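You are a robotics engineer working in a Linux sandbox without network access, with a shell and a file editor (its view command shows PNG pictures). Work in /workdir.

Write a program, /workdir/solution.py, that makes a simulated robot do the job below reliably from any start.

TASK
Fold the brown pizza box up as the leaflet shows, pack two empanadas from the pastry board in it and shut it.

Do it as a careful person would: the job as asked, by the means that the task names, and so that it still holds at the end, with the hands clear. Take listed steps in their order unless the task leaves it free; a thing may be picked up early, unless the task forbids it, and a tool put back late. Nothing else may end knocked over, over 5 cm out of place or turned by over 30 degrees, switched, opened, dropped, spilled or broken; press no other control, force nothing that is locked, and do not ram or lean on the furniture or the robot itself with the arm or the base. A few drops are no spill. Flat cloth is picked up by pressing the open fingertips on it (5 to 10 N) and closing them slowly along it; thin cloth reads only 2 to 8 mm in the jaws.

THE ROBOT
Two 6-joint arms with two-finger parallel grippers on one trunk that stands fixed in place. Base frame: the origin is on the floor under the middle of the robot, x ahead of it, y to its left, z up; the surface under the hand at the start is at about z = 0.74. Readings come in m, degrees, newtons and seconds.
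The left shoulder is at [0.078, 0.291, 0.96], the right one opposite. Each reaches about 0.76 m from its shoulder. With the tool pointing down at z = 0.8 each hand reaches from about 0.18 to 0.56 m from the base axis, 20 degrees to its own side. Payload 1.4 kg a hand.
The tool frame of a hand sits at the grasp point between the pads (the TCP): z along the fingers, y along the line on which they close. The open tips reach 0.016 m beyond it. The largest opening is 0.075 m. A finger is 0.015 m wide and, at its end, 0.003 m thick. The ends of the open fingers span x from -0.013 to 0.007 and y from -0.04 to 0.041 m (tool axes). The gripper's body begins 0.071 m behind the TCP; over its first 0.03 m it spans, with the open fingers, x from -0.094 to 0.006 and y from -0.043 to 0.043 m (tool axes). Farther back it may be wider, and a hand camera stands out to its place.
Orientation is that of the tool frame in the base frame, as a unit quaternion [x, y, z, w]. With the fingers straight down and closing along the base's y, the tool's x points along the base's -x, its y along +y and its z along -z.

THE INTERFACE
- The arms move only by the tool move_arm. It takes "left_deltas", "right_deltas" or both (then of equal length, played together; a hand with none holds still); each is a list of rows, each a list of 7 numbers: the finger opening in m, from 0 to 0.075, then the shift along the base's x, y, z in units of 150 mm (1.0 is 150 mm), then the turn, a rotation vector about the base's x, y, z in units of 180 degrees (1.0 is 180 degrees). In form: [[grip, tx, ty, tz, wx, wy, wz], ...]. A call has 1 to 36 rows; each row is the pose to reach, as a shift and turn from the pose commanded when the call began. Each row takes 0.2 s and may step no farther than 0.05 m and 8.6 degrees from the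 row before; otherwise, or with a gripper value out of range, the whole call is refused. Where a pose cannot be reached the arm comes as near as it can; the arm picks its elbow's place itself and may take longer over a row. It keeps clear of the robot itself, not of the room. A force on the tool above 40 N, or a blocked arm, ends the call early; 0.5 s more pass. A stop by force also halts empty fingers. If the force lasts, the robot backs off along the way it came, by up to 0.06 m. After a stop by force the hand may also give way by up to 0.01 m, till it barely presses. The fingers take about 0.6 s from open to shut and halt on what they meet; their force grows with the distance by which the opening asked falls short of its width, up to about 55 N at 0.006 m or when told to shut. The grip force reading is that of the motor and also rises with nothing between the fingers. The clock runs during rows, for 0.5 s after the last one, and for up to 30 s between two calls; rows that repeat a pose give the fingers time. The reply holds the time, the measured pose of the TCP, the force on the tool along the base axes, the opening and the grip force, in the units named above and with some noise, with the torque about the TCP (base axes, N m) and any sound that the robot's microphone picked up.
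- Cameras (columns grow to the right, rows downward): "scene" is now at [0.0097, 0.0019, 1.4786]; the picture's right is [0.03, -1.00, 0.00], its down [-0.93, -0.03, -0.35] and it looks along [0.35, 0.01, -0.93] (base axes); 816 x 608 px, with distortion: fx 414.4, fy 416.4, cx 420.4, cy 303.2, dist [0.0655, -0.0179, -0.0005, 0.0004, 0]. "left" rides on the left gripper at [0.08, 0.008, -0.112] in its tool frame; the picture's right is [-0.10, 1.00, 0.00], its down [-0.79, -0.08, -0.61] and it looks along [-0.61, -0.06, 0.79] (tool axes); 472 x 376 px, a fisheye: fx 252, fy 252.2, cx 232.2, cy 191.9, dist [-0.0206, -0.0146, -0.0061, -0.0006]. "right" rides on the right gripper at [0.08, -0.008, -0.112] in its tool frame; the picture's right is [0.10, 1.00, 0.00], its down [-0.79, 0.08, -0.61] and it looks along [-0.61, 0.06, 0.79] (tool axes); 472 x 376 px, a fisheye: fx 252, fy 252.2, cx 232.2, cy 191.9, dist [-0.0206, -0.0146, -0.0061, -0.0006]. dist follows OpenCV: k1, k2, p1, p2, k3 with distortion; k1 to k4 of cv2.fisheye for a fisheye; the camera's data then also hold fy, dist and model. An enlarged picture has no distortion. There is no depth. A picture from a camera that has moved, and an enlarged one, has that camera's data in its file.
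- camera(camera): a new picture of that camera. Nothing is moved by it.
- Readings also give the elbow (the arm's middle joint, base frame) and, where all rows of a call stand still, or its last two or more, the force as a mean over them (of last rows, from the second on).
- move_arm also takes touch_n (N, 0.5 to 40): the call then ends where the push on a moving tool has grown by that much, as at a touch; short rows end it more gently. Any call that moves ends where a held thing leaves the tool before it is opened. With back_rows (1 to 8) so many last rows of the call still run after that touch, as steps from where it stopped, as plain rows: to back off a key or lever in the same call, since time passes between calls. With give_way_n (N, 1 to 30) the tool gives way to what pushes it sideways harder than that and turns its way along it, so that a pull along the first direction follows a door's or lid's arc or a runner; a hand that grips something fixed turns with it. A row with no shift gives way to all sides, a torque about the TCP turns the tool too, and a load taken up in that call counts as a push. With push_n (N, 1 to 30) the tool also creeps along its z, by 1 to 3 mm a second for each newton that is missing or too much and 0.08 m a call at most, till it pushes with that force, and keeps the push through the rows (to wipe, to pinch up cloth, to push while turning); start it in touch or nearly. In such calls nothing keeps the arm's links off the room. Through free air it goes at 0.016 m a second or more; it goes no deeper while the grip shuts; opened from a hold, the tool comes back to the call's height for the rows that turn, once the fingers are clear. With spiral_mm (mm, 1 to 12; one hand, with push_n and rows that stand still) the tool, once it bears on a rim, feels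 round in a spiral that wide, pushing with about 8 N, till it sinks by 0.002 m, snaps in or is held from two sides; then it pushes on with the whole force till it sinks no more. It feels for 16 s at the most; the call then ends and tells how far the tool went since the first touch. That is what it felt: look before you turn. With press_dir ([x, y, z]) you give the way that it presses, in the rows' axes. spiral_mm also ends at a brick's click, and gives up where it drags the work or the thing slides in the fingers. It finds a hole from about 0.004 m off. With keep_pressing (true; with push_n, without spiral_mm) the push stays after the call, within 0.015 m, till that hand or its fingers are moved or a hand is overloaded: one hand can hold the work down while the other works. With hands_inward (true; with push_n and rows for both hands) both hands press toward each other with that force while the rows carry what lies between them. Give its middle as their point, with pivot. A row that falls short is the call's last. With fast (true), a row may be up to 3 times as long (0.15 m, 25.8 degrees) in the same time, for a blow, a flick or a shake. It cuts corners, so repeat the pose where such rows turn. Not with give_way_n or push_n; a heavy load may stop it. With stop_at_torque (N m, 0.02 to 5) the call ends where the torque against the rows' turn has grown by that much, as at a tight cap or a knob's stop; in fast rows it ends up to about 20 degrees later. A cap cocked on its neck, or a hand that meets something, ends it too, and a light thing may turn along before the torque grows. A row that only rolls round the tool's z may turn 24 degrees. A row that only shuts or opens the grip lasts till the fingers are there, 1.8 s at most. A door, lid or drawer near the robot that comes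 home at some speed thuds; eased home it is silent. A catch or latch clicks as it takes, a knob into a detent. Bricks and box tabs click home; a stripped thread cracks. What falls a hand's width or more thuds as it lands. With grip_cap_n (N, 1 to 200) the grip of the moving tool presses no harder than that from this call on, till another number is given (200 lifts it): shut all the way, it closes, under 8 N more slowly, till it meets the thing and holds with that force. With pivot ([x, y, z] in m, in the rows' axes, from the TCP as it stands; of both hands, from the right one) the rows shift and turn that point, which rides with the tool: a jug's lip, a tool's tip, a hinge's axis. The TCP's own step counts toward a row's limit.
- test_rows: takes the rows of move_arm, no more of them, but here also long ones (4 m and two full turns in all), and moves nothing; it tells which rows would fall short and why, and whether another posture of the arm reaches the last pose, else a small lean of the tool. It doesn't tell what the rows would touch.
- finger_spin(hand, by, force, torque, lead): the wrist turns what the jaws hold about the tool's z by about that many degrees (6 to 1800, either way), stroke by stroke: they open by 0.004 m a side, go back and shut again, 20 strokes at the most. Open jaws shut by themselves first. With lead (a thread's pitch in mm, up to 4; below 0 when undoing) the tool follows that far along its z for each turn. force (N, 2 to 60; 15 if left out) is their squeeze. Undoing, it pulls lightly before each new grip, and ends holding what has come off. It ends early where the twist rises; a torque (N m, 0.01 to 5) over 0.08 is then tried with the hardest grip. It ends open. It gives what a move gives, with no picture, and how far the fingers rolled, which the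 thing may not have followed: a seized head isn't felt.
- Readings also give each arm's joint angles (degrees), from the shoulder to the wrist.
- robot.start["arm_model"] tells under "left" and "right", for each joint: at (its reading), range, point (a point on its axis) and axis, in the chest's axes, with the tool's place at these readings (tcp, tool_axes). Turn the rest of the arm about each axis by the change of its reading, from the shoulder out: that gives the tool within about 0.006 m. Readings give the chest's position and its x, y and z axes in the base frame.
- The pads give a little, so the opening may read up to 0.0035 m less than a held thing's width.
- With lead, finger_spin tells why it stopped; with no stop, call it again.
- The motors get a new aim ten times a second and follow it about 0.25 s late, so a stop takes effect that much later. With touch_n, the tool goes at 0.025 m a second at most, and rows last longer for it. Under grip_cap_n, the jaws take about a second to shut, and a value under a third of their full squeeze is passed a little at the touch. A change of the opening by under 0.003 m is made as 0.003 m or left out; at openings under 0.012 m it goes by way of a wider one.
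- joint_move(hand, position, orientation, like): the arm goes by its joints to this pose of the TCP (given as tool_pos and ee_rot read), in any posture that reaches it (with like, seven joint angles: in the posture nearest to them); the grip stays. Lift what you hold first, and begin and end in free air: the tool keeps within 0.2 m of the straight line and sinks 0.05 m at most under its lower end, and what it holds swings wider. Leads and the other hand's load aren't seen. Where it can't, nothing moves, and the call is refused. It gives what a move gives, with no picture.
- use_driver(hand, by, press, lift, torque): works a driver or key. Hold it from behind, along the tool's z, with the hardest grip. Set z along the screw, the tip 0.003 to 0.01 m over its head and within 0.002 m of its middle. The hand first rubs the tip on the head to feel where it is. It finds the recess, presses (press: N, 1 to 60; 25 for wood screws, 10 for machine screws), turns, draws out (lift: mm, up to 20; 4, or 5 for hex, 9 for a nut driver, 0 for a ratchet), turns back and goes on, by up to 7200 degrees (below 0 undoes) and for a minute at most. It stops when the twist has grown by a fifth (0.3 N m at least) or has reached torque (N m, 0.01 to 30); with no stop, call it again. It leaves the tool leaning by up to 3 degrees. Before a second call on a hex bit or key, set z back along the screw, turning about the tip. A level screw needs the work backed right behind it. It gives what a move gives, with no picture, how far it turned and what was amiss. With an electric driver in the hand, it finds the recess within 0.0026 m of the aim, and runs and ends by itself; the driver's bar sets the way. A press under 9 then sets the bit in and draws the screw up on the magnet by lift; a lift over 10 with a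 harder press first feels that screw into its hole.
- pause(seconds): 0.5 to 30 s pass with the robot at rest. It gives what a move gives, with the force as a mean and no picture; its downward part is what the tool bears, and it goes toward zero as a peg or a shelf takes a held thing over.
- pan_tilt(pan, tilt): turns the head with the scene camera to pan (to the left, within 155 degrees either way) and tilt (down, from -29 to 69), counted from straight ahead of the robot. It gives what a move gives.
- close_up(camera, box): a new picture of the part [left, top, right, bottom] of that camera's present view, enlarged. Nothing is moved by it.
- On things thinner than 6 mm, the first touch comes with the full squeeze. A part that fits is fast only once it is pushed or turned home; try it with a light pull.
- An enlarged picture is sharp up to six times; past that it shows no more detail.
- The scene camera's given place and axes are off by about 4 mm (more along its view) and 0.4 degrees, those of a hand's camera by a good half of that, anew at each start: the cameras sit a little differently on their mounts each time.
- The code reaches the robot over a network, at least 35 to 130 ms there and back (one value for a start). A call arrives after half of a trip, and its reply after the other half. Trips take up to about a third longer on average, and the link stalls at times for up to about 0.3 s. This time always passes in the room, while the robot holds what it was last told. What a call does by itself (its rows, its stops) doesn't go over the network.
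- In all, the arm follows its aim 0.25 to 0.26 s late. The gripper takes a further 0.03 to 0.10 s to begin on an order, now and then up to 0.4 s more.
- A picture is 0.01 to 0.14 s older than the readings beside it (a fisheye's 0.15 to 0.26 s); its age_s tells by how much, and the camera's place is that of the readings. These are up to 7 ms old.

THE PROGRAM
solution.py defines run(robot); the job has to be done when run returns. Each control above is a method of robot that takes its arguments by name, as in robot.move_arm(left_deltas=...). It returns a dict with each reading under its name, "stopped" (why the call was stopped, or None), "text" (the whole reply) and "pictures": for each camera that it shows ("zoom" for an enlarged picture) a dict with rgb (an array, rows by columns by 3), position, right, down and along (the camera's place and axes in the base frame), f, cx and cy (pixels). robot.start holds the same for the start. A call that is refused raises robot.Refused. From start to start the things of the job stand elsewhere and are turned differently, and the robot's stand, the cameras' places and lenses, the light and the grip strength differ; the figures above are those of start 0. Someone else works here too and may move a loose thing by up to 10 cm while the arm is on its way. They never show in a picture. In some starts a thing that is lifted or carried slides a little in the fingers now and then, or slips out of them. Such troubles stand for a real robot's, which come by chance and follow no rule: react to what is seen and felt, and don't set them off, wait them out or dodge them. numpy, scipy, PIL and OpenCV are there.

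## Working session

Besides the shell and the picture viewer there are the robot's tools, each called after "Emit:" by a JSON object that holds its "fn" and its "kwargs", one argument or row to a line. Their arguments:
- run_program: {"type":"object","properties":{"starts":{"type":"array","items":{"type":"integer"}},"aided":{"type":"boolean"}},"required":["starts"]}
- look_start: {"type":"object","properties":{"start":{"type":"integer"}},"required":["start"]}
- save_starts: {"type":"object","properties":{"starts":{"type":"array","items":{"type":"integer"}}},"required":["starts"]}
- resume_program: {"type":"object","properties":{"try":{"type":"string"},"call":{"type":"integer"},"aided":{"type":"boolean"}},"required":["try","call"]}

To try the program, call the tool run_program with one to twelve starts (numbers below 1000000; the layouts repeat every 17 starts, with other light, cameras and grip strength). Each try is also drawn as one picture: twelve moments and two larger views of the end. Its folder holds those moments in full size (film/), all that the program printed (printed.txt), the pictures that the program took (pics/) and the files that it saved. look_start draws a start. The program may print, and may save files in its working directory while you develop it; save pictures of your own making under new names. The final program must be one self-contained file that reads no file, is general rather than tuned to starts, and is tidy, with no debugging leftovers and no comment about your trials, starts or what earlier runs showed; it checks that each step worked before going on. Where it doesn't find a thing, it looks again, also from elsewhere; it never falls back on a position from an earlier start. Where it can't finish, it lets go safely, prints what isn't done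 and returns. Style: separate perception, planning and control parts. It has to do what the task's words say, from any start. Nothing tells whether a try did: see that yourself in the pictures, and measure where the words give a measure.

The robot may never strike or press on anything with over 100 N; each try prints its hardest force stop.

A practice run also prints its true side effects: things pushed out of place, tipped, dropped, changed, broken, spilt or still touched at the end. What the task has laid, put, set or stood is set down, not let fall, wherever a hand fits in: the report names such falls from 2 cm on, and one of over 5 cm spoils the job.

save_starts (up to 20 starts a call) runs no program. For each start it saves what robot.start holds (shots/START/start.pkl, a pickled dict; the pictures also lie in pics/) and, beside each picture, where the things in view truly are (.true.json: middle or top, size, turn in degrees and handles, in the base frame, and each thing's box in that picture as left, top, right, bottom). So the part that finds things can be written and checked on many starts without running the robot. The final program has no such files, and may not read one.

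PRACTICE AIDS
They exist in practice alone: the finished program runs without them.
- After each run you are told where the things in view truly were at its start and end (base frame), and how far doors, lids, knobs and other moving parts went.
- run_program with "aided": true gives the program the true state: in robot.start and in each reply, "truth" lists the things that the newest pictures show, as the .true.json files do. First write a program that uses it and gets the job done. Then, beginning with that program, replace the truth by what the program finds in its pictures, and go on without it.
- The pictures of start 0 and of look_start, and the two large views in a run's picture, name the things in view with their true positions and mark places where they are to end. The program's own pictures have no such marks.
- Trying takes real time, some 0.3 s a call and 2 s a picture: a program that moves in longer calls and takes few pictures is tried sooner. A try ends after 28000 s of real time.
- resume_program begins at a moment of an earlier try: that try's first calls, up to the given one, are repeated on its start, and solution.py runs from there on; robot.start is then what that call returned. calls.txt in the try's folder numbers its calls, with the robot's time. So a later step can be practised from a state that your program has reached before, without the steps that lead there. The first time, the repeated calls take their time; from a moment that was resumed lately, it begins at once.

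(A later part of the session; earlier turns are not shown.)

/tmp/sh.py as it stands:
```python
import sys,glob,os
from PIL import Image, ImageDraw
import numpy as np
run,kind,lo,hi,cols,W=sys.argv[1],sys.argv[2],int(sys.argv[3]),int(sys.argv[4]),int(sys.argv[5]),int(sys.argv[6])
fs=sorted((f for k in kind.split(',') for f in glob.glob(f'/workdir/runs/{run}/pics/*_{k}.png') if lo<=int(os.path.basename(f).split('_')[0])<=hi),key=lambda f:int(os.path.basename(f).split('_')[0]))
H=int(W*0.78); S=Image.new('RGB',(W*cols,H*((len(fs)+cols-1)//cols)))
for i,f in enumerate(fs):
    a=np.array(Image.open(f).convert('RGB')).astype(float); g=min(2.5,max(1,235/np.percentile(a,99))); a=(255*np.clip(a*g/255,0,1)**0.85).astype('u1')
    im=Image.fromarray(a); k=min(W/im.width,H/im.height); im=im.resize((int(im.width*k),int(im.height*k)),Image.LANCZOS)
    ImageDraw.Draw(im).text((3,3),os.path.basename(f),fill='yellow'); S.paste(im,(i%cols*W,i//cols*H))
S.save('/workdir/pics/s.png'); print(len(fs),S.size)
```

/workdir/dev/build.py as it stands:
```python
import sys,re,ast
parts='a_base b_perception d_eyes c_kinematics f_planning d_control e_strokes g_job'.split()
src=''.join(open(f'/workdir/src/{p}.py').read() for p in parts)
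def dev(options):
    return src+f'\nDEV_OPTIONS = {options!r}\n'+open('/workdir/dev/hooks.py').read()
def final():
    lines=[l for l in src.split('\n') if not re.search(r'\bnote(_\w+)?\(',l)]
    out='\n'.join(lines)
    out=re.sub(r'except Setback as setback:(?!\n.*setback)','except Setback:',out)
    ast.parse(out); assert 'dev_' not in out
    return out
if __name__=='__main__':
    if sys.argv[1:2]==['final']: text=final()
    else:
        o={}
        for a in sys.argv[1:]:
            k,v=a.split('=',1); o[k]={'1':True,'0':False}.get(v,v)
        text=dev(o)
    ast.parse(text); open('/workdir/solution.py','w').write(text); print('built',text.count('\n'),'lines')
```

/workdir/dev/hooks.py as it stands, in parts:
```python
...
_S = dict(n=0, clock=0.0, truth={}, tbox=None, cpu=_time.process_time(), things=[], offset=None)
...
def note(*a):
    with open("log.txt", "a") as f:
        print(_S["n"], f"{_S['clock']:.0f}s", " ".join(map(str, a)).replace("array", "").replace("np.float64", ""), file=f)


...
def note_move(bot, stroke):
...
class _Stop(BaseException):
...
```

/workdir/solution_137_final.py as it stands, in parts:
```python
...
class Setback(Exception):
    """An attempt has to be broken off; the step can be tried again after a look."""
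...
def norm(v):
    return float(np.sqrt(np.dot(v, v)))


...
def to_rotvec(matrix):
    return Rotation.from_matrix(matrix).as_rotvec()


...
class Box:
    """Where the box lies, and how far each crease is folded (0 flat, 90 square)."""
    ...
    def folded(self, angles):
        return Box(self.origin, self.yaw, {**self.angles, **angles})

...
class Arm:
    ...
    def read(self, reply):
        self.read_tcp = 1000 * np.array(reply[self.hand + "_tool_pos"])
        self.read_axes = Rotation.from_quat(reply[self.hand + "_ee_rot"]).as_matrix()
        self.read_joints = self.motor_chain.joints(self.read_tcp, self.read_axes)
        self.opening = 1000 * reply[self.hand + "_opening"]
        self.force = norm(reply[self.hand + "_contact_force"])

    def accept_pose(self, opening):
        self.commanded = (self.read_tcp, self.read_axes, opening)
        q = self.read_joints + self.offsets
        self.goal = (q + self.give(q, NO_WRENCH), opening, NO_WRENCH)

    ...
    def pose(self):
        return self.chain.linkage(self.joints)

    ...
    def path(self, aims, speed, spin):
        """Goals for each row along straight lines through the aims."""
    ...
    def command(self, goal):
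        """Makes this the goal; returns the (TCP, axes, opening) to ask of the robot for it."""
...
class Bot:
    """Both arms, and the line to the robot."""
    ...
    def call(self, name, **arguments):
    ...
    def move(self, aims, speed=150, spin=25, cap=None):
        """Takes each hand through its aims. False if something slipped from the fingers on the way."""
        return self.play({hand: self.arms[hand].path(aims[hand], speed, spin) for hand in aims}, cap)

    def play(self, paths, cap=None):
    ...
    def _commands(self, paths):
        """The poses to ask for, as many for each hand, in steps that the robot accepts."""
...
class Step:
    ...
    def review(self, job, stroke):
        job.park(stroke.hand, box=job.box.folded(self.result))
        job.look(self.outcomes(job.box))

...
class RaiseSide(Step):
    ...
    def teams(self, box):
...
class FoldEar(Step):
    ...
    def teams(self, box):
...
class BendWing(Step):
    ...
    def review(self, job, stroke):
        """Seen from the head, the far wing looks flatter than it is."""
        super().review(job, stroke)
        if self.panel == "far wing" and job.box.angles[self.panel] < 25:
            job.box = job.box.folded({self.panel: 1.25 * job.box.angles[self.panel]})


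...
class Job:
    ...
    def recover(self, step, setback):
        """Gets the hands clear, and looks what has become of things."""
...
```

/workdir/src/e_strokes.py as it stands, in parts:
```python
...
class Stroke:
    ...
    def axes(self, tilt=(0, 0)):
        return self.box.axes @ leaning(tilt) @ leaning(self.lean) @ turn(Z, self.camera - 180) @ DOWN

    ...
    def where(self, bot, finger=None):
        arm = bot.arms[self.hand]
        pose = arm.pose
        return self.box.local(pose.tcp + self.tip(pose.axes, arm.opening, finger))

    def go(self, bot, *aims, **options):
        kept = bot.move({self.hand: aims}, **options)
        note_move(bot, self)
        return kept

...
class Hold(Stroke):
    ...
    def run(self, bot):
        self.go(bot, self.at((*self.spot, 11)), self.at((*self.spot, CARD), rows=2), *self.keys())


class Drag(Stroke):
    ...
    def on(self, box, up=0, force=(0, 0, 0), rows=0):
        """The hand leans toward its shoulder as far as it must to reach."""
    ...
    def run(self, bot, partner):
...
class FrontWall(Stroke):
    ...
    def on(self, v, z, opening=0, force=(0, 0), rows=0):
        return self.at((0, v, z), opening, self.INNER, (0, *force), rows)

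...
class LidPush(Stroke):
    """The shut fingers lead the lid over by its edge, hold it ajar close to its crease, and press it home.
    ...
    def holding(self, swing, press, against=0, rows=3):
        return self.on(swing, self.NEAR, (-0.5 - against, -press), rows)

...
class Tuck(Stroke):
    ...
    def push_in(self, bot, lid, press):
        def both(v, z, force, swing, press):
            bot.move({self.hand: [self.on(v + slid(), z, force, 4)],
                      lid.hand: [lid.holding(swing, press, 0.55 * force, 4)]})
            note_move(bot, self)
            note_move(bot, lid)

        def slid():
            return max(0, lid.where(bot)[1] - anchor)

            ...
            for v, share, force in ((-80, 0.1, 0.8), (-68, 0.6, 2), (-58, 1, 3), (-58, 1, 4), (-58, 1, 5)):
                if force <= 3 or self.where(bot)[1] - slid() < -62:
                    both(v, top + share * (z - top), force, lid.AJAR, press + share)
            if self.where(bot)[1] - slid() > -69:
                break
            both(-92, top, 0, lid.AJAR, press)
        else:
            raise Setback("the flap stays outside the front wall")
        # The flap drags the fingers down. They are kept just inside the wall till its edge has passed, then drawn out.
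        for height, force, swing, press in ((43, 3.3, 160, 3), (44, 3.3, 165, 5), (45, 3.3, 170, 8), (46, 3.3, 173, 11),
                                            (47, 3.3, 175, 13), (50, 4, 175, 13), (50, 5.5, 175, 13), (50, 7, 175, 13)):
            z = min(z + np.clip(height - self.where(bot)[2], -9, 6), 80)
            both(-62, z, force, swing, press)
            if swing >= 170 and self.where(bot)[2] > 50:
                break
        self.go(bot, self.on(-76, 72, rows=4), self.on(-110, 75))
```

Emit:
{"fn": "resume_program", "kwargs": {
  "try": "137_start243",
  "call": 1391,
  "aided": true
}}

```text
start 243: the program ran to its end; ended at 1851 s after 4 calls; force stops 0; side effects: empanada box lid is still touched; empanada box flap is still touched; picture: runs/139_start243/film.png
truly, at the start (base frame, m): brown pizza box middle [0.465, 0.065, 0.741], turned -13.0 degrees; empanada middle [0.547, -0.222, 0.769], turned -75.0 degrees; brown pizza box inside top [0.466, 0.067, 0.743], turned -13.0 degrees; empanada middle [0.639, -0.206, 0.769], turned -87.0 degrees; brown pizza box inner wall middle [0.432, -0.079, 0.741], turned to 0.0 degrees (shut 90.0, open 0.0); brown pizza box left lid wing middle [0.418, 0.275, 0.741], turned to 0.0 degrees (shut 90.0, open 0.0); brown pizza box wall top middle [0.438, -0.055, 0.741], turned to -0.0 degrees (shut 90.0, open 0.0); brown pizza box lid flap middle [0.529, 0.338, 0.741], turned to 0.0 degrees (shut 90.0, open 0.0); new sieve middle [0.51, -0.46, 0.786], turned -90.0 degrees; brown pizza box left front ear middle [0.342, -0.009, 0.741], turned to -0.0 degrees (shut 90.0, open 0.0); brown pizza box front wall middle [0.443, -0.031, 0.741], turned to -0.0 degrees (shut 90.0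, open 0.0); ring nut middle [0.41, -0.49, 0.75], turned 180.0 degrees; pastry board middle [0.593, -0.214, 0.747], turned -80.0 degrees; brown pizza box lid middle [0.509, 0.252, 0.741], turned to 0.0 degrees (shut 90.0, open 0.0); rusty sieve middle [0.62, -0.38, 0.786], turned -90.0 degrees; brown pizza box right front ear middle [0.543, -0.056, 0.741], turned to -0.0 degrees (shut 90.0, open 0.0)
truly, at the end (base frame, m): brown pizza box middle [0.446, 0.076, 0.741], turned -9.0 degrees; empanada middle [0.478, 0.076, 0.758], turned -100.0 degrees; empanada middle [0.413, 0.085, 0.758], turned -104.0 degrees; brown pizza box wall top middle [0.434, 0.004, 0.785], turned to 82.6 degrees (shut 90.0, open 0.0); brown pizza box lid middle [0.448, 0.092, 0.814], turned to 71.6 degrees (shut 90.0, open 0.0); brown pizza box lid flap middle [0.437, 0.019, 0.828], turned to 83.8 degrees (shut 90.0, open 0.0); brown pizza box inner wall middle [0.435, 0.008, 0.764], turned to 96.4 degrees (shut 90.0, open 0.0); brown pizza box front wall middle [0.434, 0.0, 0.763], turned to 89.6 degrees (shut 90.0, open 0.0); brown pizza box left front ear middle [0.38, 0.012, 0.763], turned to 89.6 degrees (shut 90.0, open 0.0); brown pizza box back wall middle [0.458, 0.154, 0.763], turned to 84.1 degrees (shut 90.0, open 0.0); brown pizza box left lid wing middle [0.371, 0.095, 0.8], turned to 90.4 degrees (shut 90.0, open 0.0); brown pizza box left back ear middle [0.401, 0.158, 0.763], turned to 89.2 degrees (shut 90.0, open 0.0); brown pizza box left side middle [0.365, 0.089, 0.763], turned to 90.1 degrees (shut 90.0, open 0.0); pastry board middle [0.593, -0.214, 0.747], turned -80.0 degrees; leaflet middle [0.784, 0.233, 0.873], turned -81.0 degrees; rusty sieve middle [0.62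, -0.38, 0.786], turned -90.0 degrees
truly, parts that move: brown pizza box inner wall turns from 90 (shut) to 0 (open) degrees: 0 at the start, -0.2 to 110.1 on the way, 96.4 at the end; brown pizza box left lid wing turns from 90 (shut) to 0 (open) degrees: 0 at the start, 0 to 172 on the way, 90.4 at the end; brown pizza box wall top turns from 90 (shut) to 0 (open) degrees: -0 at the start, -0.1 to 97.4 on the way, 82.6 at the end; brown pizza box lid flap turns from 90 (shut) to 0 (open) degrees: 0 at the start, 0 to 83.8 on the way, 83.8 at the end; brown pizza box left front ear turns from 90 (shut) to 0 (open) degrees: -0 at the start, -74.8 to 168.9 on the way, 89.6 at the end; brown pizza box front wall turns from 90 (shut) to 0 (open) degrees: -0 at the start, -0.1 to 91.6 on the way, 89.6 at the end; brown pizza box lid turns from 90 (shut) to 0 (open) degrees: 0 at the start, -1 to 72.3 on the way, 71.6 at the end; brown pizza box right front ear turns from 90 (shut) to 0 (open) degrees: -0 at the start, -27.7 to 169.8 on the way, 89.7 at the end
```

```bash
cd /workdir && cat runs/139_start243/log.txt | cut -c1-250; ls runs/139_start243/pics; python3 /tmp/sh.py 139_start243 zoom,left,right 1 9999 3 620
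```

```text
140 165s TRUE BW=84 FBE=89 FFE=90 FW=94 FL=84 W=90 IW=96 L=72 NBE=89 NFE=90 NS=90 NW=90 WT=83 |446,76,-9
140 165s left tip [-2.  26.1 68.2] 9.989494481704266
140 165s right tip [ -6.4 -63.9  46.3] 19.234864179400905
140 165s STOPPED
1461_right.json
1461_right.png
1462_zoom.json
1462_zoom.png
1463_left.json
1463_left.png
1464_scene.json
1464_scene.png
3 (1860, 483)
```

View /workdir/pics/s.png

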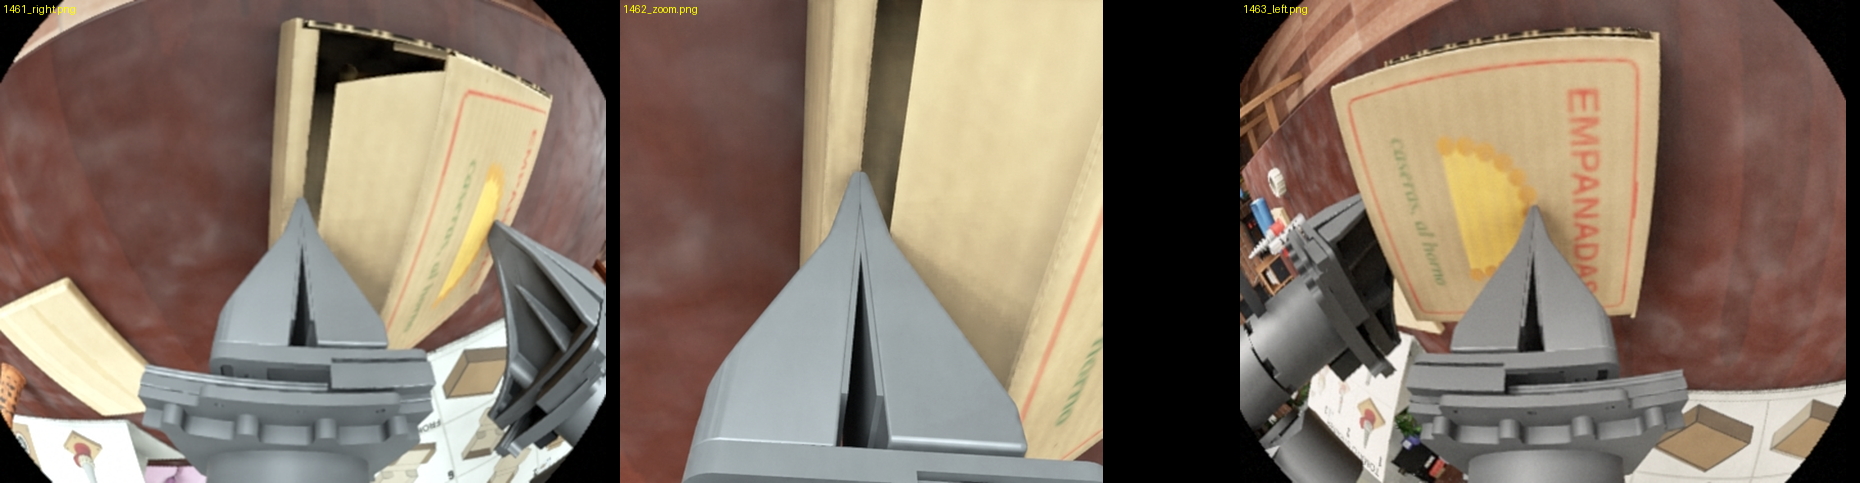

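```bash
cd /workdir && cp src_137/e_strokes.py src/e_strokes.py && grep -A45 "STEP shut" runs/130_start216/log.txt | cut -c1-150 | grep "Tuck\|LidPush" | sed -n 4,42p; cat > /tmp/setup.py <<'EOF'
job.steps = job.steps[-1:]
ang = dict.fromkeys(("near side", "far side", "near front ear", "far front ear", "near back ear", "far back ear", "front wall", "wall top", "inner wall", "near wing", "far wing"), 90)
ang.update({"flap": 50, "back wall": 34, "lid": 0})
job.box = Box((*(_S["tbox"][:2] + (0, BIAS)), 740.0), _S["tbox"][2] + 0.5).folded(ang)
_S["job"] = job
bot = job.bot
(pushes, tucks), = job.steps[0].teams(job.box)
best = {}
for hand, strokes in (("left", pushes), ("right", tucks)):
    arm = bot.arms[hand]
    arm.accept_pose(0.0)
    errs = []
    for s in strokes:
        errs.append(np.degrees(norm(to_rotvec(s.axes() @ arm.pose.axes.T))))
    best[hand] = strokes[int(np.argmin(errs))]
    note(hand, best[hand], min(errs))
lid, tuck = best["left"], best["right"]
for hand, aims in (("left", [lid.holding(156, PRESS, 0, 4), lid.holding(156, PRESS + 1, 1.65, 4), lid.holding(156, PRESS + 1, 2.75, 4)]),
                   ("right", [tuck.on(-80, 68, 0.8, 4), tuck.on(-58, 54, 3, 4), tuck.on(-58, 54, 5, 4)])):
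    arm = bot.arms[hand]
    for goal in arm.path(aims, 150, 25):
        arm.commanded = arm.command(goal)
note_move(bot, tuck); note_move(bot, lid)
anchor = lid.where(bot)[1] - 1
EOF
cat > /tmp/do.py <<'EOF'
z = 54
for height, force, swing, press in ((43, 3.3, 160, 3), (44, 3.3, 165, 5), (45, 3.3, 170, 8), (46, 3.3, 173, 11),
                                    (47, 3.3, 175, 13), (50, 4, 175, 13), (50, 5.5, 175, 13), (50, 7, 175, 13)):
    z = min(z + np.clip(height - tuck.where(bot)[2], -9, 6), 80)
    bot.move({"right": [tuck.on(-62 + max(0, lid.where(bot)[1] - anchor), z, force, 4)], "left": [lid.holding(swing, press, 0.55 * force, 4)]})
    bot.call("camera", camera="right")
    note_move(bot, tuck); note_move(bot, lid)
    if swing >= 170 and tuck.where(bot)[2] > 50:
        break
tuck.go(bot, tuck.on(-76, 72, rows=4), tuck.on(-110, 75))
bot.call("camera", camera="right")
raise _Stop()
EOF
python3 dev/build.py truth=0 resume=/workdir/runs/138_start243/ck_136.pkl "do=BIAS, PRESS = 6, 1.5
$(cat /tmp/setup.py /tmp/do.py)"
```

```text
962 1151s    LidPush l tip [  1.3   4.5 136.8] goal [  0   4 136] F [ 0 -1 -1] R4 o0 BW=91 FBE=90 FL=41 L=38 |396,99,2
964 1153s    LidPush l tip [  1.6 -23.3 106.9] goal [  0 -23 106] F [ 0 -1 -1] R4 o0 L=58 |396,99,2
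966 1156s    LidPush l tip [ 3.4 24.9 73.9] goal [ 0 27 70] F [ 0  0 -2] R6 o0 L=60 NBE=90 |396,99,2
968 1157s    LidPush l tip [ 3.8 25.7 71.7] goal [ 0 27 70] F [ 0  0 -3] R6 o0 L=62 |396,99,2
970 1158s    LidPush l tip [ 3.4 25.6 69.5] goal [ 0 27 70] F [ 0  0 -4] R5 o0 L=64 |396,99,2
972 1160s    Tuck r tip [ -1.5 -96.5  65.8] goal [  0 -97  64] F [0 0 0] R11 o0 L=64 |396,99,2
977 1162s    Tuck r tip [ -0.7 -87.2  60.1] goal [  0 -80  63] F [0 1 0] R9 o0 FL=49 |396,99,2
977 1162s    LidPush l tip [ 3.2 25.6 68.7] goal [ 0 27 70] F [ 0 -1 -4] R6 o0  |396,99,2
979 1164s    Tuck r tip [ -0.9 -79.7  51.9] goal [  0 -68  58] F [0 2 0] R11 o0 BW=86 FBE=89 FL=64 L=69 NBE=89 |396,99,2
979 1164s    LidPush l tip [ 2.9 28.  68.7] goal [ 0 27 70] F [ 0 -2 -4] R7 o0  |396,99,2
981 1165s    Tuck r tip [ -1.9 -66.5  46.9] goal [  0 -56  54] F [0 3 0] R15 o0 FL=91 |396,99,2
981 1165s    LidPush l tip [ 3.  28.6 69. ] goal [ 0 27 70] F [ 0 -2 -5] R8 o0  |396,99,2
983 1167s    Tuck r tip [ -1.6 -61.7  45.6] goal [  0 -55  54] F [0 4 0] R9 o0 FL=100 L=68 |396,99,2
983 1167s    LidPush l tip [ 3.2 28.7 69.4] goal [ 0 27 70] F [ 0 -3 -5] R9 o0  |396,99,2
985 1168s    Tuck r tip [ -1.5 -58.3  45.6] goal [  0 -55  54] F [0 5 0] R8 o0 BW=87 FL=108 L=66 |396,99,2
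985 1168s    LidPush l tip [ 3.2 28.5 69.7] goal [ 0 27 70] F [ 0 -3 -5] R8 o0  |396,99,2
987 1170s    Tuck r tip [ -0.5 -58.9  47.5] goal [  0 -59  51] F [0 3 0] R12 o0 BW=91 FBE=90 FL=109 L=63 NBE=90 |396,98,3
987 1170s    LidPush l tip [ 3.2 26.4 69.7] goal [ 0 26 66] F [ 0 -2 -3] R9 o0  |396,98,3
989 1171s    Tuck r tip [ -0.7 -60.6  43.7] goal [  0 -61  48] F [0 3 0] R12 o0 FL=108 L=65 |396,98,3
989 1171s    LidPush l tip [ 3.5 25.4 68.3] goal [ 0 24 62] F [ 0 -2 -5] R12 o0  |396,98,3
991 1172s    Tuck r tip [ -1.9 -64.1  41.7] goal [  0 -62  49] F [0 3 0] R11 o0 FL=106 L=71 |396,98,3
991 1172s    LidPush l tip [ 3.8 23.5 63.4] goal [ 0 23 57] F [ 0 -2 -8] R13 o0  |396,98,3
993 1174s    Tuck r tip [ -2.9 -67.6  44. ] goal [  0 -62  54] F [0 3 0] R3 o0 BW=87 FBE=89 FL=96 L=90 NBE=89 |396,98,3
993 1174s    LidPush l tip [ 4.6 24.5 49.4] goal [ 0 22 54] F [  0  -2 -11] R12 o0  |396,98,3
995 1175s    Tuck r tip [ -2.9 -67.6  44.2] goal [  0 -62  57] F [0 3 0] R3 o0 FW=93 FL=95 |396,98,3
995 1175s    LidPush l tip [ 4.8 24.2 49.2] goal [ 0 22 52] F [  0  -2 -13] R14 o0  |396,98,3
997 1177s    Tuck r tip [ -2.9 -67.5  46. ] goal [  0 -62  62] F [0 4 0] R10 o0 L=91 |396,98,2 tilt1.0
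997 1177s    LidPush l tip [ 4.7 24.5 49.1] goal [ 0 22 52] F [  0  -3 -13] R17 o0  |396,98,2 tilt1.0
999 1178s    Tuck r tip [ -2.9 -67.5  47.1] goal [  0 -62  67] F [0 5 0] R14 o0 NW=91 |395,98,2 tilt1.0
999 1178s    LidPush l tip [ 4.6 24.8 49.4] goal [ 0 22 52] F [  0  -4 -13] R18 o0  |395,98,2 tilt1.0
1001 1180s    Tuck r tip [ -2.8 -67.   48.4] goal [  0 -62  69] F [0 7 0] R13 o0  |395,98,2 tilt2.0
1001 1180s    LidPush l tip [ 4.7 25.2 49.7] goal [ 0 22 52] F [  0  -4 -13] R18 o0  |395,98,2 tilt2.0
1003 1182s    Tuck r tip [ -1.4 -93.4  64.1] goal [   0 -110   75] F [0 0 0] R16 o0 FW=92 FL=88 |397,68,3 tilt8.0
1005 1185s    LidPush l tip [ 4.9  8.5 45.1] goal [ 0 22 48] F [  0  -2 -16] R15 o0 FL=84 L=95 |395,75,3
1007 1187s    LidPush l tip [ -3.2  21.4 105.5] goal [  0  23 107] F [0 0 0] R4 o0  |395,76,3
built 3145 lines
```

Emit:
{"fn": "resume_program", "kwargs": {
  "try": "137_start243",
  "call": 1391,
  "aided": true
}}

```text
start 243: the program ran to its end; ended at 1851 s after 0 calls; force stops 0; side effects: empanada box lid is still touched; empanada box flap is still touched; picture: runs/140_start243/film.png
truly, at the start (base frame, m): brown pizza box middle [0.465, 0.065, 0.741], turned -13.0 degrees; empanada middle [0.547, -0.222, 0.769], turned -75.0 degrees; brown pizza box inside top [0.466, 0.067, 0.743], turned -13.0 degrees; empanada middle [0.639, -0.206, 0.769], turned -87.0 degrees; brown pizza box inner wall middle [0.432, -0.079, 0.741], turned to 0.0 degrees (shut 90.0, open 0.0); brown pizza box left lid wing middle [0.418, 0.275, 0.741], turned to 0.0 degrees (shut 90.0, open 0.0); brown pizza box wall top middle [0.438, -0.055, 0.741], turned to -0.0 degrees (shut 90.0, open 0.0); brown pizza box lid flap middle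 [0.529, 0.338, 0.741], turned to 0.0 degrees (shut 90.0, open 0.0); new sieve middle [0.51, -0.46, 0.786], turned -90.0 degrees; brown pizza box left front ear middle [0.342, -0.009, 0.741], turned to -0.0 degrees (shut 90.0, open 0.0); brown pizza box front wall middle [0.443, -0.031, 0.741], turned to -0.0 degrees (shut 90.0, open 0.0); ring nut middle [0.41, -0.49, 0.75], turned 180.0 degrees; pastry board middle [0.593, -0.214, 0.747], turned -80.0 degrees; brown pizza box lid middle [0.509, 0.252, 0.741], turned to 0.0 degrees (shut 90.0, open 0.0); rusty sieve middle [0.62, -0.38, 0.786], turned -90.0 degrees; brown pizza box right front ear middle [0.543, -0.056, 0.741], turned to -0.0 degrees (shut 90.0, open 0.0)
truly, at the end (base frame, m): brown pizza box middle [0.446, 0.076, 0.741], turned -9.0 degrees; empanada middle [0.413, 0.085, 0.758], turned -104.0 degrees; brown pizza box wall top middle [0.434, 0.004, 0.785], turned to 82.6 degrees (shut 90.0, open 0.0); brown pizza box lid middle [0.448, 0.092, 0.814], turned to 71.6 degrees (shut 90.0, open 0.0); brown pizza box lid flap middle [0.437, 0.019, 0.828], turned to 83.2 degrees (shut 90.0, open 0.0); brown pizza box inner wall middle [0.435, 0.008, 0.764], turned to 96.4 degrees (shut 90.0, open 0.0); brown pizza box front wall middle [0.434, 0.0, 0.763], turned to 89.6 degrees (shut 90.0, open 0.0); brown pizza box left front ear middle [0.38, 0.012, 0.763], turned to 89.6 degrees (shut 90.0, open 0.0); brown pizza box back wall middle [0.458, 0.154, 0.763], turned to 84.1 degrees (shut 90.0, open 0.0); brown pizza box left lid wing middle [0.371, 0.095, 0.8], turned to 90.4 degrees (shut 90.0, open 0.0); brown pizza box left back ear middle [0.401, 0.158, 0.763], turned to 89.2 degrees (shut 90.0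, open 0.0); brown pizza box left side middle [0.365, 0.089, 0.763], turned to 90.1 degrees (shut 90.0, open 0.0); pastry board middle [0.593, -0.214, 0.747], turned -80.0 degrees; leaflet middle [0.784, 0.233, 0.873], turned -81.0 degrees; rusty sieve middle [0.62, -0.38, 0.786], turned -90.0 degrees
truly, parts that move: brown pizza box inner wall turns from 90 (shut) to 0 (open) degrees: 0 at the start, 0 to 96.4 on the way, 96.4 at the end; brown pizza box left lid wing turns from 90 (shut) to 0 (open) degrees: 0 at the start, 0 to 90.4 on the way, 90.4 at the end; brown pizza box wall top turns from 90 (shut) to 0 (open) degrees: -0 at the start, -0 to 82.6 on the way, 82.6 at the end; brown pizza box lid flap turns from 90 (shut) to 0 (open) degrees: 0 at the start, 0 to 83.2 on the way, 83.2 at the end; brown pizza box left front ear turns from 90 (shut) to 0 (open) degrees: -0 at the start, -0 to 89.6 on the way, 89.6 at the end; brown pizza box front wall turns from 90 (shut) to 0 (open) degrees: -0 at the start, -0 to 89.6 on the way, 89.6 at the end; brown pizza box lid turns from 90 (shut) to 0 (open) degrees: 0 at the start, 0 to 71.7 on the way, 71.6 at the end; brown pizza box right front ear turns from 90 (shut) to 0 (open) degrees: -0 at the start, -0 to -0 on the way, -0 at the end
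CRASH Traceback (most recent call last):
  File "solution.py", line 3119, in run
    exec(DEV.get("do", ""), globals(), dict(job=job))
    ~~~~^^^^^^^^^^^^^^^^^^^^^^^^^^^^^^^^^^^^^^^^^^^^^
  File "<string>", line 22, in <module>
  File "solution.py", line 1338, in path
    raise NoWay(f"the {self.hand} hand cannot reach")
<run_path>.NoWay: the right hand cannot reach
```

```bash
cd /workdir && cat runs/140_start243/log.txt | cut -c1-200; python3 /tmp/sh.py 140_start243 right 1 9999 5 390
```

```text
136 165s left LidPush(left, 150, [12. 24.]) 9.242696347374174
136 165s right Tuck(right, 180, [  0. -15.]) 21.704753915056262
136 165s CRASH Traceback (most recent call last):
  File "solution.py", line 3119, in run
    exec(DEV.get("do", ""), globals(), dict(job=job))
    ~~~~^^^^^^^^^^^^^^^^^^^^^^^^^^^^^^^^^^^^^^^^^^^^^
  File "<string>", line 22, in <module>
  File "solution.py", line 1338, in path
    raise NoWay(f"the {self.hand} hand cannot reach")
<run_path>.NoWay: the right hand cannot reach
Traceback (most recent call last):
AttributeError: '_idat' object has no attribute 'fileno'

During handling of the above exception, another exception occurred:

Traceback (most recent call last):
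  File "/tmp/sh.py", line 11, in <module>
    S.save('/workdir/pics/s.png'); print(len(fs),S.size)
    ~~~~~~^^^^^^^^^^^^^^^^^^^^^^^
ValueError: cannot write empty image
```

View /workdir/pics/s.png

```bash
cd /workdir && sed -i '1i _take_truth(_S["robot"].start); job.bot.call("camera", camera="right")' /tmp/setup.py && python3 dev/build.py truth=0 resume=/workdir/runs/138_start243/ck_136.pkl "do=BIAS, PRESS = 6, 3
$(cat /tmp/setup.py /tmp/do.py)"
```

```text
built 3145 lines
```

Emit:
{"fn": "resume_program", "kwargs": {
  "try": "137_start243",
  "call": 1391,
  "aided": true
}}

```text
start 243: the program ran to its end; ended at 1868 s after 28 calls; force stops 0; side effects: empanada box lid is still touched; picture: runs/141_start243/film.png
truly, at the start (base frame, m): brown pizza box middle [0.465, 0.065, 0.741], turned -13.0 degrees; empanada middle [0.547, -0.222, 0.769], turned -75.0 degrees; brown pizza box inside top [0.466, 0.067, 0.743], turned -13.0 degrees; empanada middle [0.639, -0.206, 0.769], turned -87.0 degrees; brown pizza box inner wall middle [0.432, -0.079, 0.741], turned to 0.0 degrees (shut 90.0, open 0.0); brown pizza box left lid wing middle [0.418, 0.275, 0.741], turned to 0.0 degrees (shut 90.0, open 0.0); brown pizza box wall top middle [0.438, -0.055, 0.741], turned to -0.0 degrees (shut 90.0, open 0.0); brown pizza box lid flap middle [0.529, 0.338, 0.741], turned to 0.0 degrees (shut 90.0, open 0.0); new sieve middle [0.51, -0.46, 0.786], turned -90.0 degrees; brown pizza box left front ear middle [0.342, -0.009, 0.741], turned to -0.0 degrees (shut 90.0, open 0.0); brown pizza box front wall middle [0.443, -0.031, 0.741], turned to -0.0 degrees (shut 90.0, open 0.0); ring nut middle [0.41, -0.49, 0.75], turned 180.0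 degrees; pastry board middle [0.593, -0.214, 0.747], turned -80.0 degrees; brown pizza box lid middle [0.509, 0.252, 0.741], turned to 0.0 degrees (shut 90.0, open 0.0); rusty sieve middle [0.62, -0.38, 0.786], turned -90.0 degrees; brown pizza box right front ear middle [0.543, -0.056, 0.741], turned to -0.0 degrees (shut 90.0, open 0.0)
truly, at the end (base frame, m): brown pizza box middle [0.445, 0.074, 0.741], turned -9.0 degrees; brown pizza box inside top [0.445, 0.076, 0.743], turned -9.0 degrees; brown pizza box lid middle [0.445, 0.079, 0.781], turned to 92.0 degrees (shut 90.0, open 0.0); brown pizza box wall top middle [0.433, 0.002, 0.785], turned to 83.1 degrees (shut 90.0, open 0.0); brown pizza box back wall middle [0.457, 0.15, 0.763], turned to 90.7 degrees (shut 90.0, open 0.0); brown pizza box front wall middle [0.433, -0.001, 0.763], turned to 89.4 degrees (shut 90.0, open 0.0); brown pizza box inner wall middle [0.434, 0.005, 0.764], turned to 96.8 degrees (shut 90.0, open 0.0); brown pizza box lid flap middle [0.434, 0.009, 0.761], turned to 87.3 degrees (shut 90.0, open 0.0); brown pizza box left back ear middle [0.4, 0.155, 0.763], turned to 92.7 degrees (shut 90.0, open 0.0); brown pizza box left lid wing middle [0.369, 0.089, 0.765], turned to 90.4 degrees (shut 90.0, open 0.0); brown pizza box right side middle [0.525, 0.062, 0.763], turned to 89.5 degrees (shut 90.0, open 0.0); brown pizza box left front ear middle [0.38, 0.01, 0.763], turned to 89.6 degrees (shut 90.0, open 0.0); brown pizza box left side middle [0.364, 0.087, 0.763], turned to 90.1 degrees (shut 90.0, open 0.0); pastry board middle [0.593, -0.214, 0.747], turned -80.0 degrees; leaflet middle [0.784, 0.233, 0.873], turned -81.0 degrees; rusty sieve middle [0.62, -0.38, 0.786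], turned -90.0 degrees
truly, parts that move: brown pizza box inner wall turns from 90 (shut) to 0 (open) degrees: 0 at the start, 0 to 96.8 on the way, 96.8 at the end; brown pizza box left lid wing turns from 90 (shut) to 0 (open) degrees: 0 at the start, 0 to 90.4 on the way, 90.4 at the end; brown pizza box wall top turns from 90 (shut) to 0 (open) degrees: -0 at the start, -0 to 83.1 on the way, 83.1 at the end; brown pizza box lid flap turns from 90 (shut) to 0 (open) degrees: 0 at the start, 0 to 87.3 on the way, 87.3 at the end; brown pizza box left front ear turns from 90 (shut) to 0 (open) degrees: -0 at the start, -0 to 89.6 on the way, 89.6 at the end; brown pizza box front wall turns from 90 (shut) to 0 (open) degrees: -0 at the start, -0 to 89.6 on the way, 89.4 at the end; brown pizza box lid turns from 90 (shut) to 0 (open) degrees: 0 at the start, 0 to 92 on the way, 92 at the end; brown pizza box right front ear turns from 90 (shut) to 0 (open) degrees: -0 at the start, -0 to -0 on the way, -0 at the end
```

```bash
cd /workdir && cat runs/141_start243/log.txt | cut -c1-200; python3 /tmp/sh.py 141_start243 right 1 9999 5 390 2>&1 | tail -1
```

```text
137 1850s left LidPush(left, 180, [ 0. 24.]) 1.877925397981602
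137 1850s right Tuck(right, 180, [  0. -15.]) 3.402239422893788
137 1850s    Tuck r tip [ -3.8 -68.2  45.2] goal [  0 -58  54] F [0 5 0] R19 o0 BW=84 FL=83 W=90 IW=96 L=72 NBE=89 NFE=90 NS=90 NW=90 WT=83 |446,76,-9
137 1850s    LidPush l tip [-1.8 31.6 68.4] goal [ 0 27 70] F [ 0 -3 -4] R10 o0  |446,76,-9
140 1852s    Tuck r tip [ -2.9 -67.8  46.4] goal [  0 -61  52] F [0 3 0] R11 o0 BW=85 FL=85 L=70 |446,76,-9
140 1852s    LidPush l tip [-2.5 30.  66.3] goal [ 0 26 66] F [ 0 -2 -3] R16 o0  |446,76,-9
143 1854s    Tuck r tip [ -3.3 -68.   45.8] goal [  0 -62  49] F [0 3 0] R6 o0  |446,76,-9
143 1854s    LidPush l tip [-2.3 29.2 66.3] goal [ 0 24 62] F [ 0 -2 -5] R19 o0  |446,76,-9
146 1856s    Tuck r tip [ -3.7 -67.8  44.8] goal [  0 -62  49] F [0 3 0] R6 o0  |446,76,-9
146 1856s    LidPush l tip [-2.  28.9 65.5] goal [ 0 23 57] F [ 0 -2 -8] R24 o0  |446,76,-9
149 1858s    Tuck r tip [ -2.7 -68.   46.1] goal [  0 -62  50] F [0 3 0] R6 o0  |445,76,-9
149 1858s    LidPush l tip [-1.7 28.9 65. ] goal [ 0 22 54] F [  0  -2 -11] R27 o0  |445,76,-9
152 1860s    Tuck r tip [ -2.7 -68.1  46.2] goal [  0 -62  51] F [0 3 0] R10 o0  |445,76,-9
152 1860s    LidPush l tip [-1.6 28.4 64.9] goal [ 0 22 52] F [  0  -2 -13] R30 o0  |445,76,-9
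155 1861s    Tuck r tip [ -2.4 -68.6  46.4] goal [  0 -62  54] F [0 4 0] R13 o0  |445,76,-9
155 1861s    LidPush l tip [-1.5 28.3 64.8] goal [ 0 22 52] F [  0  -3 -13] R30 o0  |445,76,-9
158 1863s    Tuck r tip [ -2.2 -68.6  46.7] goal [  0 -62  58] F [0 6 0] R8 o0  |445,76,-9
158 1863s    LidPush l tip [-3.3 28.6 63.9] goal [ 0 22 52] F [  0  -4 -13] R28 o0  |445,76,-9
161 1865s    Tuck r tip [  3.8 -24.2  75. ] goal [  0 -62  61] F [0 7 0] R2 o0 BW=91 FS=90 FL=87 L=92 NBE=93 |445,75,-9
161 1865s    LidPush l tip [-1.2 19.2 42.8] goal [ 0 22 52] F [  0  -4 -13] R20 o0  |445,75,-9
163 1867s    Tuck r tip [ -4.5 -97.6  75.4] goal [   0 -110   75] F [0 0 0] R11 o0  |445,74,-9
164 1867s STOPPED
10 (1950, 608)
```

View /workdir/pics/s.png

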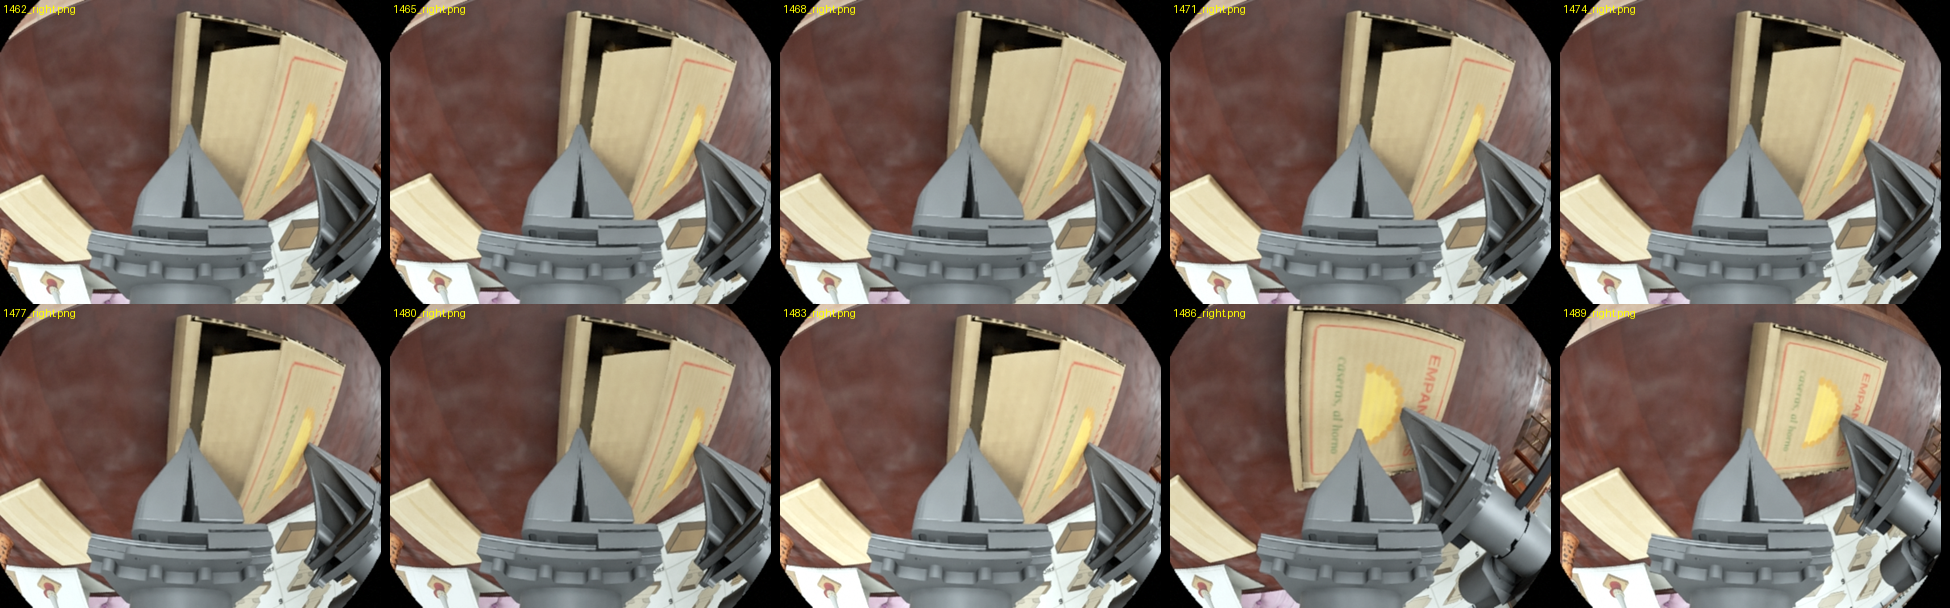

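```bash
cd /workdir && python3 - <<'EOF'
p='src/e_strokes.py'
s=open(p).read()
old=s[s.index("        # The flap drags the fingers down."):]
new='''        z = 54
        for force in (5.5, 6.5, 7.5, 9):        # fingers that stop short rub on the wall's rim
            if self.where(bot)[1] - slid() < -64:
                z += np.clip(48 - self.where(bot)[2], 0, 3)
                both(-58, z, force, lid.AJAR, press + 1)
        # The flap drags the fingers down. They are kept just inside the wall till its edge has passed, then drawn out.
        for height, force, swing, press in ((43, 3.3, 160, 3), (44, 3.3, 165, 5), (45, 3.3, 170, 8), (46, 3.3, 173, 11),
                                            (47, 3.3, 175, 13), (50, 4, 175, 13), (50, 5.5, 175, 13), (50, 7, 175, 13)):
            z = min(z + np.clip(height - self.where(bot)[2], -9, 6), 80)
            both(-62, z, force, swing, press)
            if swing >= 170 and self.where(bot)[2] > 50:
                break
        else:
            if lid.where(bot)[2] > 59:      # with the lid still pressed, the flap would follow the fingers out
                both(-62, z, 3.3, lid.AJAR - 6, 0)
                self.go(bot, self.on(-100, 62, rows=8))
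                raise Setback("the flap has jammed on the fingers")
        self.go(bot, self.on(-76, 72, rows=4), self.on(-110, 75))
'''
s=s.replace(old,new); open(p,'w').write(s)
EOF
diff src/e_strokes.py src_137/e_strokes.py | head -40
python3 - <<'EOF'
s=open('/tmp/setup.py').read()
s=s[:s.index('for hand, aims in (("left"')]
s+='''
arm = bot.arms["left"]
for goal in arm.path([lid.on(150), lid.holding(156, PRESS, 0, 4)], 150, 25):
    arm.commanded = arm.command(goal)
_S["dry"] = True
def dry(paths, cap=None, bot=bot):
    if not _S["dry"]:
        r = Bot.play(bot, paths, cap)
        if _S.get("film"): bot.call("camera", camera="right")
        return r
    for hand, poses in bot._commands(paths).items():
        bot.arms[hand].commanded = poses[-1]
    if abs(norm(bot.arms["right"].goal[2][:3]) - 5) < 0.01:
        _S["dry"] = False
        note("LIVE")
    return True
bot.play = dry
bot.settle = lambda *a: None
hold_ajar, lead_over = LidPush.hold_ajar, LidPush.lead_over
lid.hold_ajar = lambda bot, p=PRESS: p
lid.lead_over = lambda bot: None
step = job.steps[0]
step.chosen = (lid, tuck)
try:
    lid.run(bot, tuck)
    del bot.play, bot.settle
    step.review(job, tuck)
except Setback as e:
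    note("SETBACK", e)
    del bot.play, bot.settle
    job.recover(step, e)
step.chosen = ()
'''
open('/tmp/setup2.py','w').write(s)
EOF
python3 dev/build.py truth=0 views=0 resume=/workdir/runs/138_start243/ck_136.pkl "do=BIAS, PRESS = 6, 3
$(cat /tmp/setup2.py)"
```

```text
826,830d825
<         z = 54
<         for force in (5.5, 6.5, 7.5, 9):        # fingers that stop short rub on the wall's rim
<             if self.where(bot)[1] - slid() < -64:
<                 z += np.clip(48 - self.where(bot)[2], 0, 3)
<                 both(-58, z, force, lid.AJAR, press + 1)
831a827
>         z = 54
838,842d833
<         else:
<             if lid.where(bot)[2] > 59:      # with the lid still pressed, the flap would follow the fingers out
<                 both(-62, z, 3.3, lid.AJAR - 6, 0)
<                 self.go(bot, self.on(-100, 62, rows=8))
<                 raise Setback("the flap has jammed on the fingers")
built 3154 lines
```

Emit:
{"fn": "resume_program", "kwargs": {
  "try": "137_start243",
  "call": 1391,
  "aided": true
}}

```text
start 243: the program ran to its end; ended at 1879 s after 26 calls; force stops 0; side effects: none; picture: runs/142_start243/film.png
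truly, at the start (base frame, m): brown pizza box middle [0.465, 0.065, 0.741], turned -13.0 degrees; empanada middle [0.547, -0.222, 0.769], turned -75.0 degrees; brown pizza box inside top [0.466, 0.067, 0.743], turned -13.0 degrees; empanada middle [0.639, -0.206, 0.769], turned -87.0 degrees; brown pizza box inner wall middle [0.432, -0.079, 0.741], turned to 0.0 degrees (shut 90.0, open 0.0); brown pizza box left lid wing middle [0.418, 0.275, 0.741], turned to 0.0 degrees (shut 90.0, open 0.0); brown pizza box wall top middle [0.438, -0.055, 0.741], turned to -0.0 degrees (shut 90.0, open 0.0); brown pizza box lid flap middle [0.529, 0.338, 0.741], turned to 0.0 degrees (shut 90.0, open 0.0); new sieve middle [0.51, -0.46, 0.786], turned -90.0 degrees; brown pizza box left front ear middle [0.342, -0.009, 0.741], turned to -0.0 degrees (shut 90.0, open 0.0); brown pizza box front wall middle [0.443, -0.031, 0.741], turned to -0.0 degrees (shut 90.0, open 0.0); ring nut middle [0.41, -0.49, 0.75], turned 180.0 degrees; pastry board middle [0.593, -0.214, 0.747], turned -80.0 degrees; brown pizza box lid middle [0.509, 0.252, 0.741], turned to 0.0 degrees (shut 90.0, open 0.0); rusty sieve middle [0.62, -0.38, 0.786], turned -90.0 degrees; brown pizza box right front ear middle [0.543, -0.056, 0.741], turned to -0.0 degrees (shut 90.0, open 0.0)
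truly, at the end (base frame, m): brown pizza box middle [0.446, 0.076, 0.741], turned -9.0 degrees; brown pizza box inside top [0.446, 0.078, 0.743], turned -9.0 degrees; ring nut middle [0.41, -0.49, 0.75], turned 180.0 degrees; new sieve middle [0.51, -0.46, 0.786], turned -90.0 degrees; brown pizza box left back ear middle [0.4, 0.157, 0.763], turned to 89.4 degrees (shut 90.0, open 0.0); brown pizza box back wall middle [0.457, 0.153, 0.763], turned to 87.3 degrees (shut 90.0, open 0.0); rusty sieve middle [0.62, -0.38, 0.786], turned -90.0 degrees; brown pizza box left lid wing middle [0.37, 0.093, 0.765], turned to 90.3 degrees (shut 90.0, open 0.0); brown pizza box left side middle [0.365, 0.089, 0.763], turned to 90.1 degrees (shut 90.0, open 0.0)
truly, parts that move: brown pizza box inner wall turns from 90 (shut) to 0 (open) degrees: 0 at the start, 0 to 96.4 on the way, 96.4 at the end; brown pizza box left lid wing turns from 90 (shut) to 0 (open) degrees: 0 at the start, 0 to 90.4 on the way, 90.3 at the end; brown pizza box wall top turns from 90 (shut) to 0 (open) degrees: -0 at the start, -0 to 82.6 on the way, 82.6 at the end; brown pizza box lid flap turns from 90 (shut) to 0 (open) degrees: 0 at the start, 0 to 108.8 on the way, 84.2 at the end; brown pizza box left front ear turns from 90 (shut) to 0 (open) degrees: -0 at the start, -0 to 89.6 on the way, 89.6 at the end; brown pizza box front wall turns from 90 (shut) to 0 (open) degrees: -0 at the start, -0 to 89.6 on the way, 89.4 at the end; brown pizza box lid turns from 90 (shut) to 0 (open) degrees: 0 at the start, 0 to 95.4 on the way, 95.4 at the end; brown pizza box right front ear turns from 90 (shut) to 0 (open) degrees: -0 at the start, -0 to -0 on the way, -0 at the end
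```

```bash
cd /workdir && sed -n '/LIVE/,$p' runs/142_start243/log.txt | cut -c1-170
```

```text
137 1850s LIVE
137 1850s    Tuck r tip [ -3.8 -68.2  45.2] goal [  0 -56  54] F [0 5 0] R19 o0  |446,76,-9
137 1850s    LidPush l tip [-1.9 31.  68.6] goal [ 0 27 70] F [ 0 -3 -4] R10 o0  |446,76,-9
139 1852s    Tuck r tip [ -2.1 -56.3  47.7] goal [  0 -55  57] F [0 6 0] R8 o0 BW=88 FL=107 L=65 |446,76,-9
139 1852s    LidPush l tip [-1.9 29.2 71. ] goal [ 0 27 70] F [ 0 -4 -4] R9 o0  |446,76,-9
141 1854s    Tuck r tip [ -2.3 -56.7  46. ] goal [  0 -61  52] F [0 3 0] R11 o0 BW=90 FL=109 L=63 |446,76,-9
141 1854s    LidPush l tip [-1.9 26.9 70.2] goal [ 0 26 66] F [ 0 -2 -3] R8 o0  |446,76,-9
143 1856s    Tuck r tip [ -2.3 -56.9  45.7] goal [  0 -62  50] F [0 3 0] R9 o0 NBE=90 |446,76,-9
143 1856s    LidPush l tip [-1.8 26.4 69.8] goal [ 0 24 62] F [ 0 -2 -5] R11 o0  |446,76,-9
145 1857s    Tuck r tip [ -3.3 -59.6  41.7] goal [  0 -62  49] F [0 3 0] R6 o0 FL=107 L=67 |446,76,-9
145 1857s    LidPush l tip [-1.4 24.6 66.8] goal [ 0 23 57] F [ 0 -2 -8] R14 o0  |446,76,-9
147 1859s    Tuck r tip [ -5.5 -64.1  43. ] goal [  0 -62  54] F [0 3 0] R8 o0 BW=90 FL=104 L=80 |446,76,-9
147 1859s    LidPush l tip [-1.4 22.1 56.1] goal [ 0 22 54] F [  0  -2 -11] R14 o0  |446,76,-9
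149 1860s    Tuck r tip [ -7.3 -64.9  46.1] goal [  0 -62  58] F [0 3 0] R5 o0 BW=87 FL=87 L=93 |446,76,-9
149 1860s    LidPush l tip [-1.2 22.9 46.9] goal [ 0 22 52] F [  0  -2 -13] R9 o0  |446,76,-9
151 1862s    Tuck r tip [  4.8 -39.7  71. ] goal [  0 -62  62] F [0 4 0] R4 o0 BW=91 FL=88 L=92 |446,76,-9
151 1862s    LidPush l tip [-0.9 20.7 44.5] goal [ 0 22 52] F [  0  -3 -13] R13 o0  |446,76,-9
153 1864s    Tuck r tip [  -4.4 -101.2   74.8] goal [   0 -110   75] F [0 0 0] R12 o0  |446,76,-9
155 1867s    LidPush l tip [-0.5 20.2 44.2] goal [ 0 21 48] F [  0  -2 -16] R17 o0  |446,76,-9
157 1870s    LidPush l tip [  0.9  21.7 114.5] goal [  0  23 107] F [0 0 0] R4 o0 BW=87 FL=84 L=95 |446,76,-9
162 1878s LOOK [445.3  82.4  -8.2] BW:87/87 L:94/? err[-0.7  6.4  0.8]
162 1878s END TRUE BW=87 FL=84 W=89 IW=96 L=95 NBE=89 NFE=90 NS=90 NW=90 WT=83 |446,76,-9
```

```bash
cd /workdir && python3 dev/build.py truth=0 views=0 resume=/workdir/runs/138_start243/ck_136.pkl "do=BIAS, PRESS = 6, 3
$(cat /tmp/setup2.py)" && sed -i 's/for force in (5.5, 6.5, 7.5, 9):/for force in ():/; s/(50, 5.5, 175, 13), (50, 7, 175, 13)):/(50, 5, 175, 13)):/' solution.py && grep -n "for force in ():\|(50, 5, 175" solution.py
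```

```text
built 3154 lines
2313:        for force in ():        # fingers that stop short rub on the wall's rim
2319:                                            (47, 3.3, 175, 13), (50, 4, 175, 13), (50, 5, 175, 13)):
```

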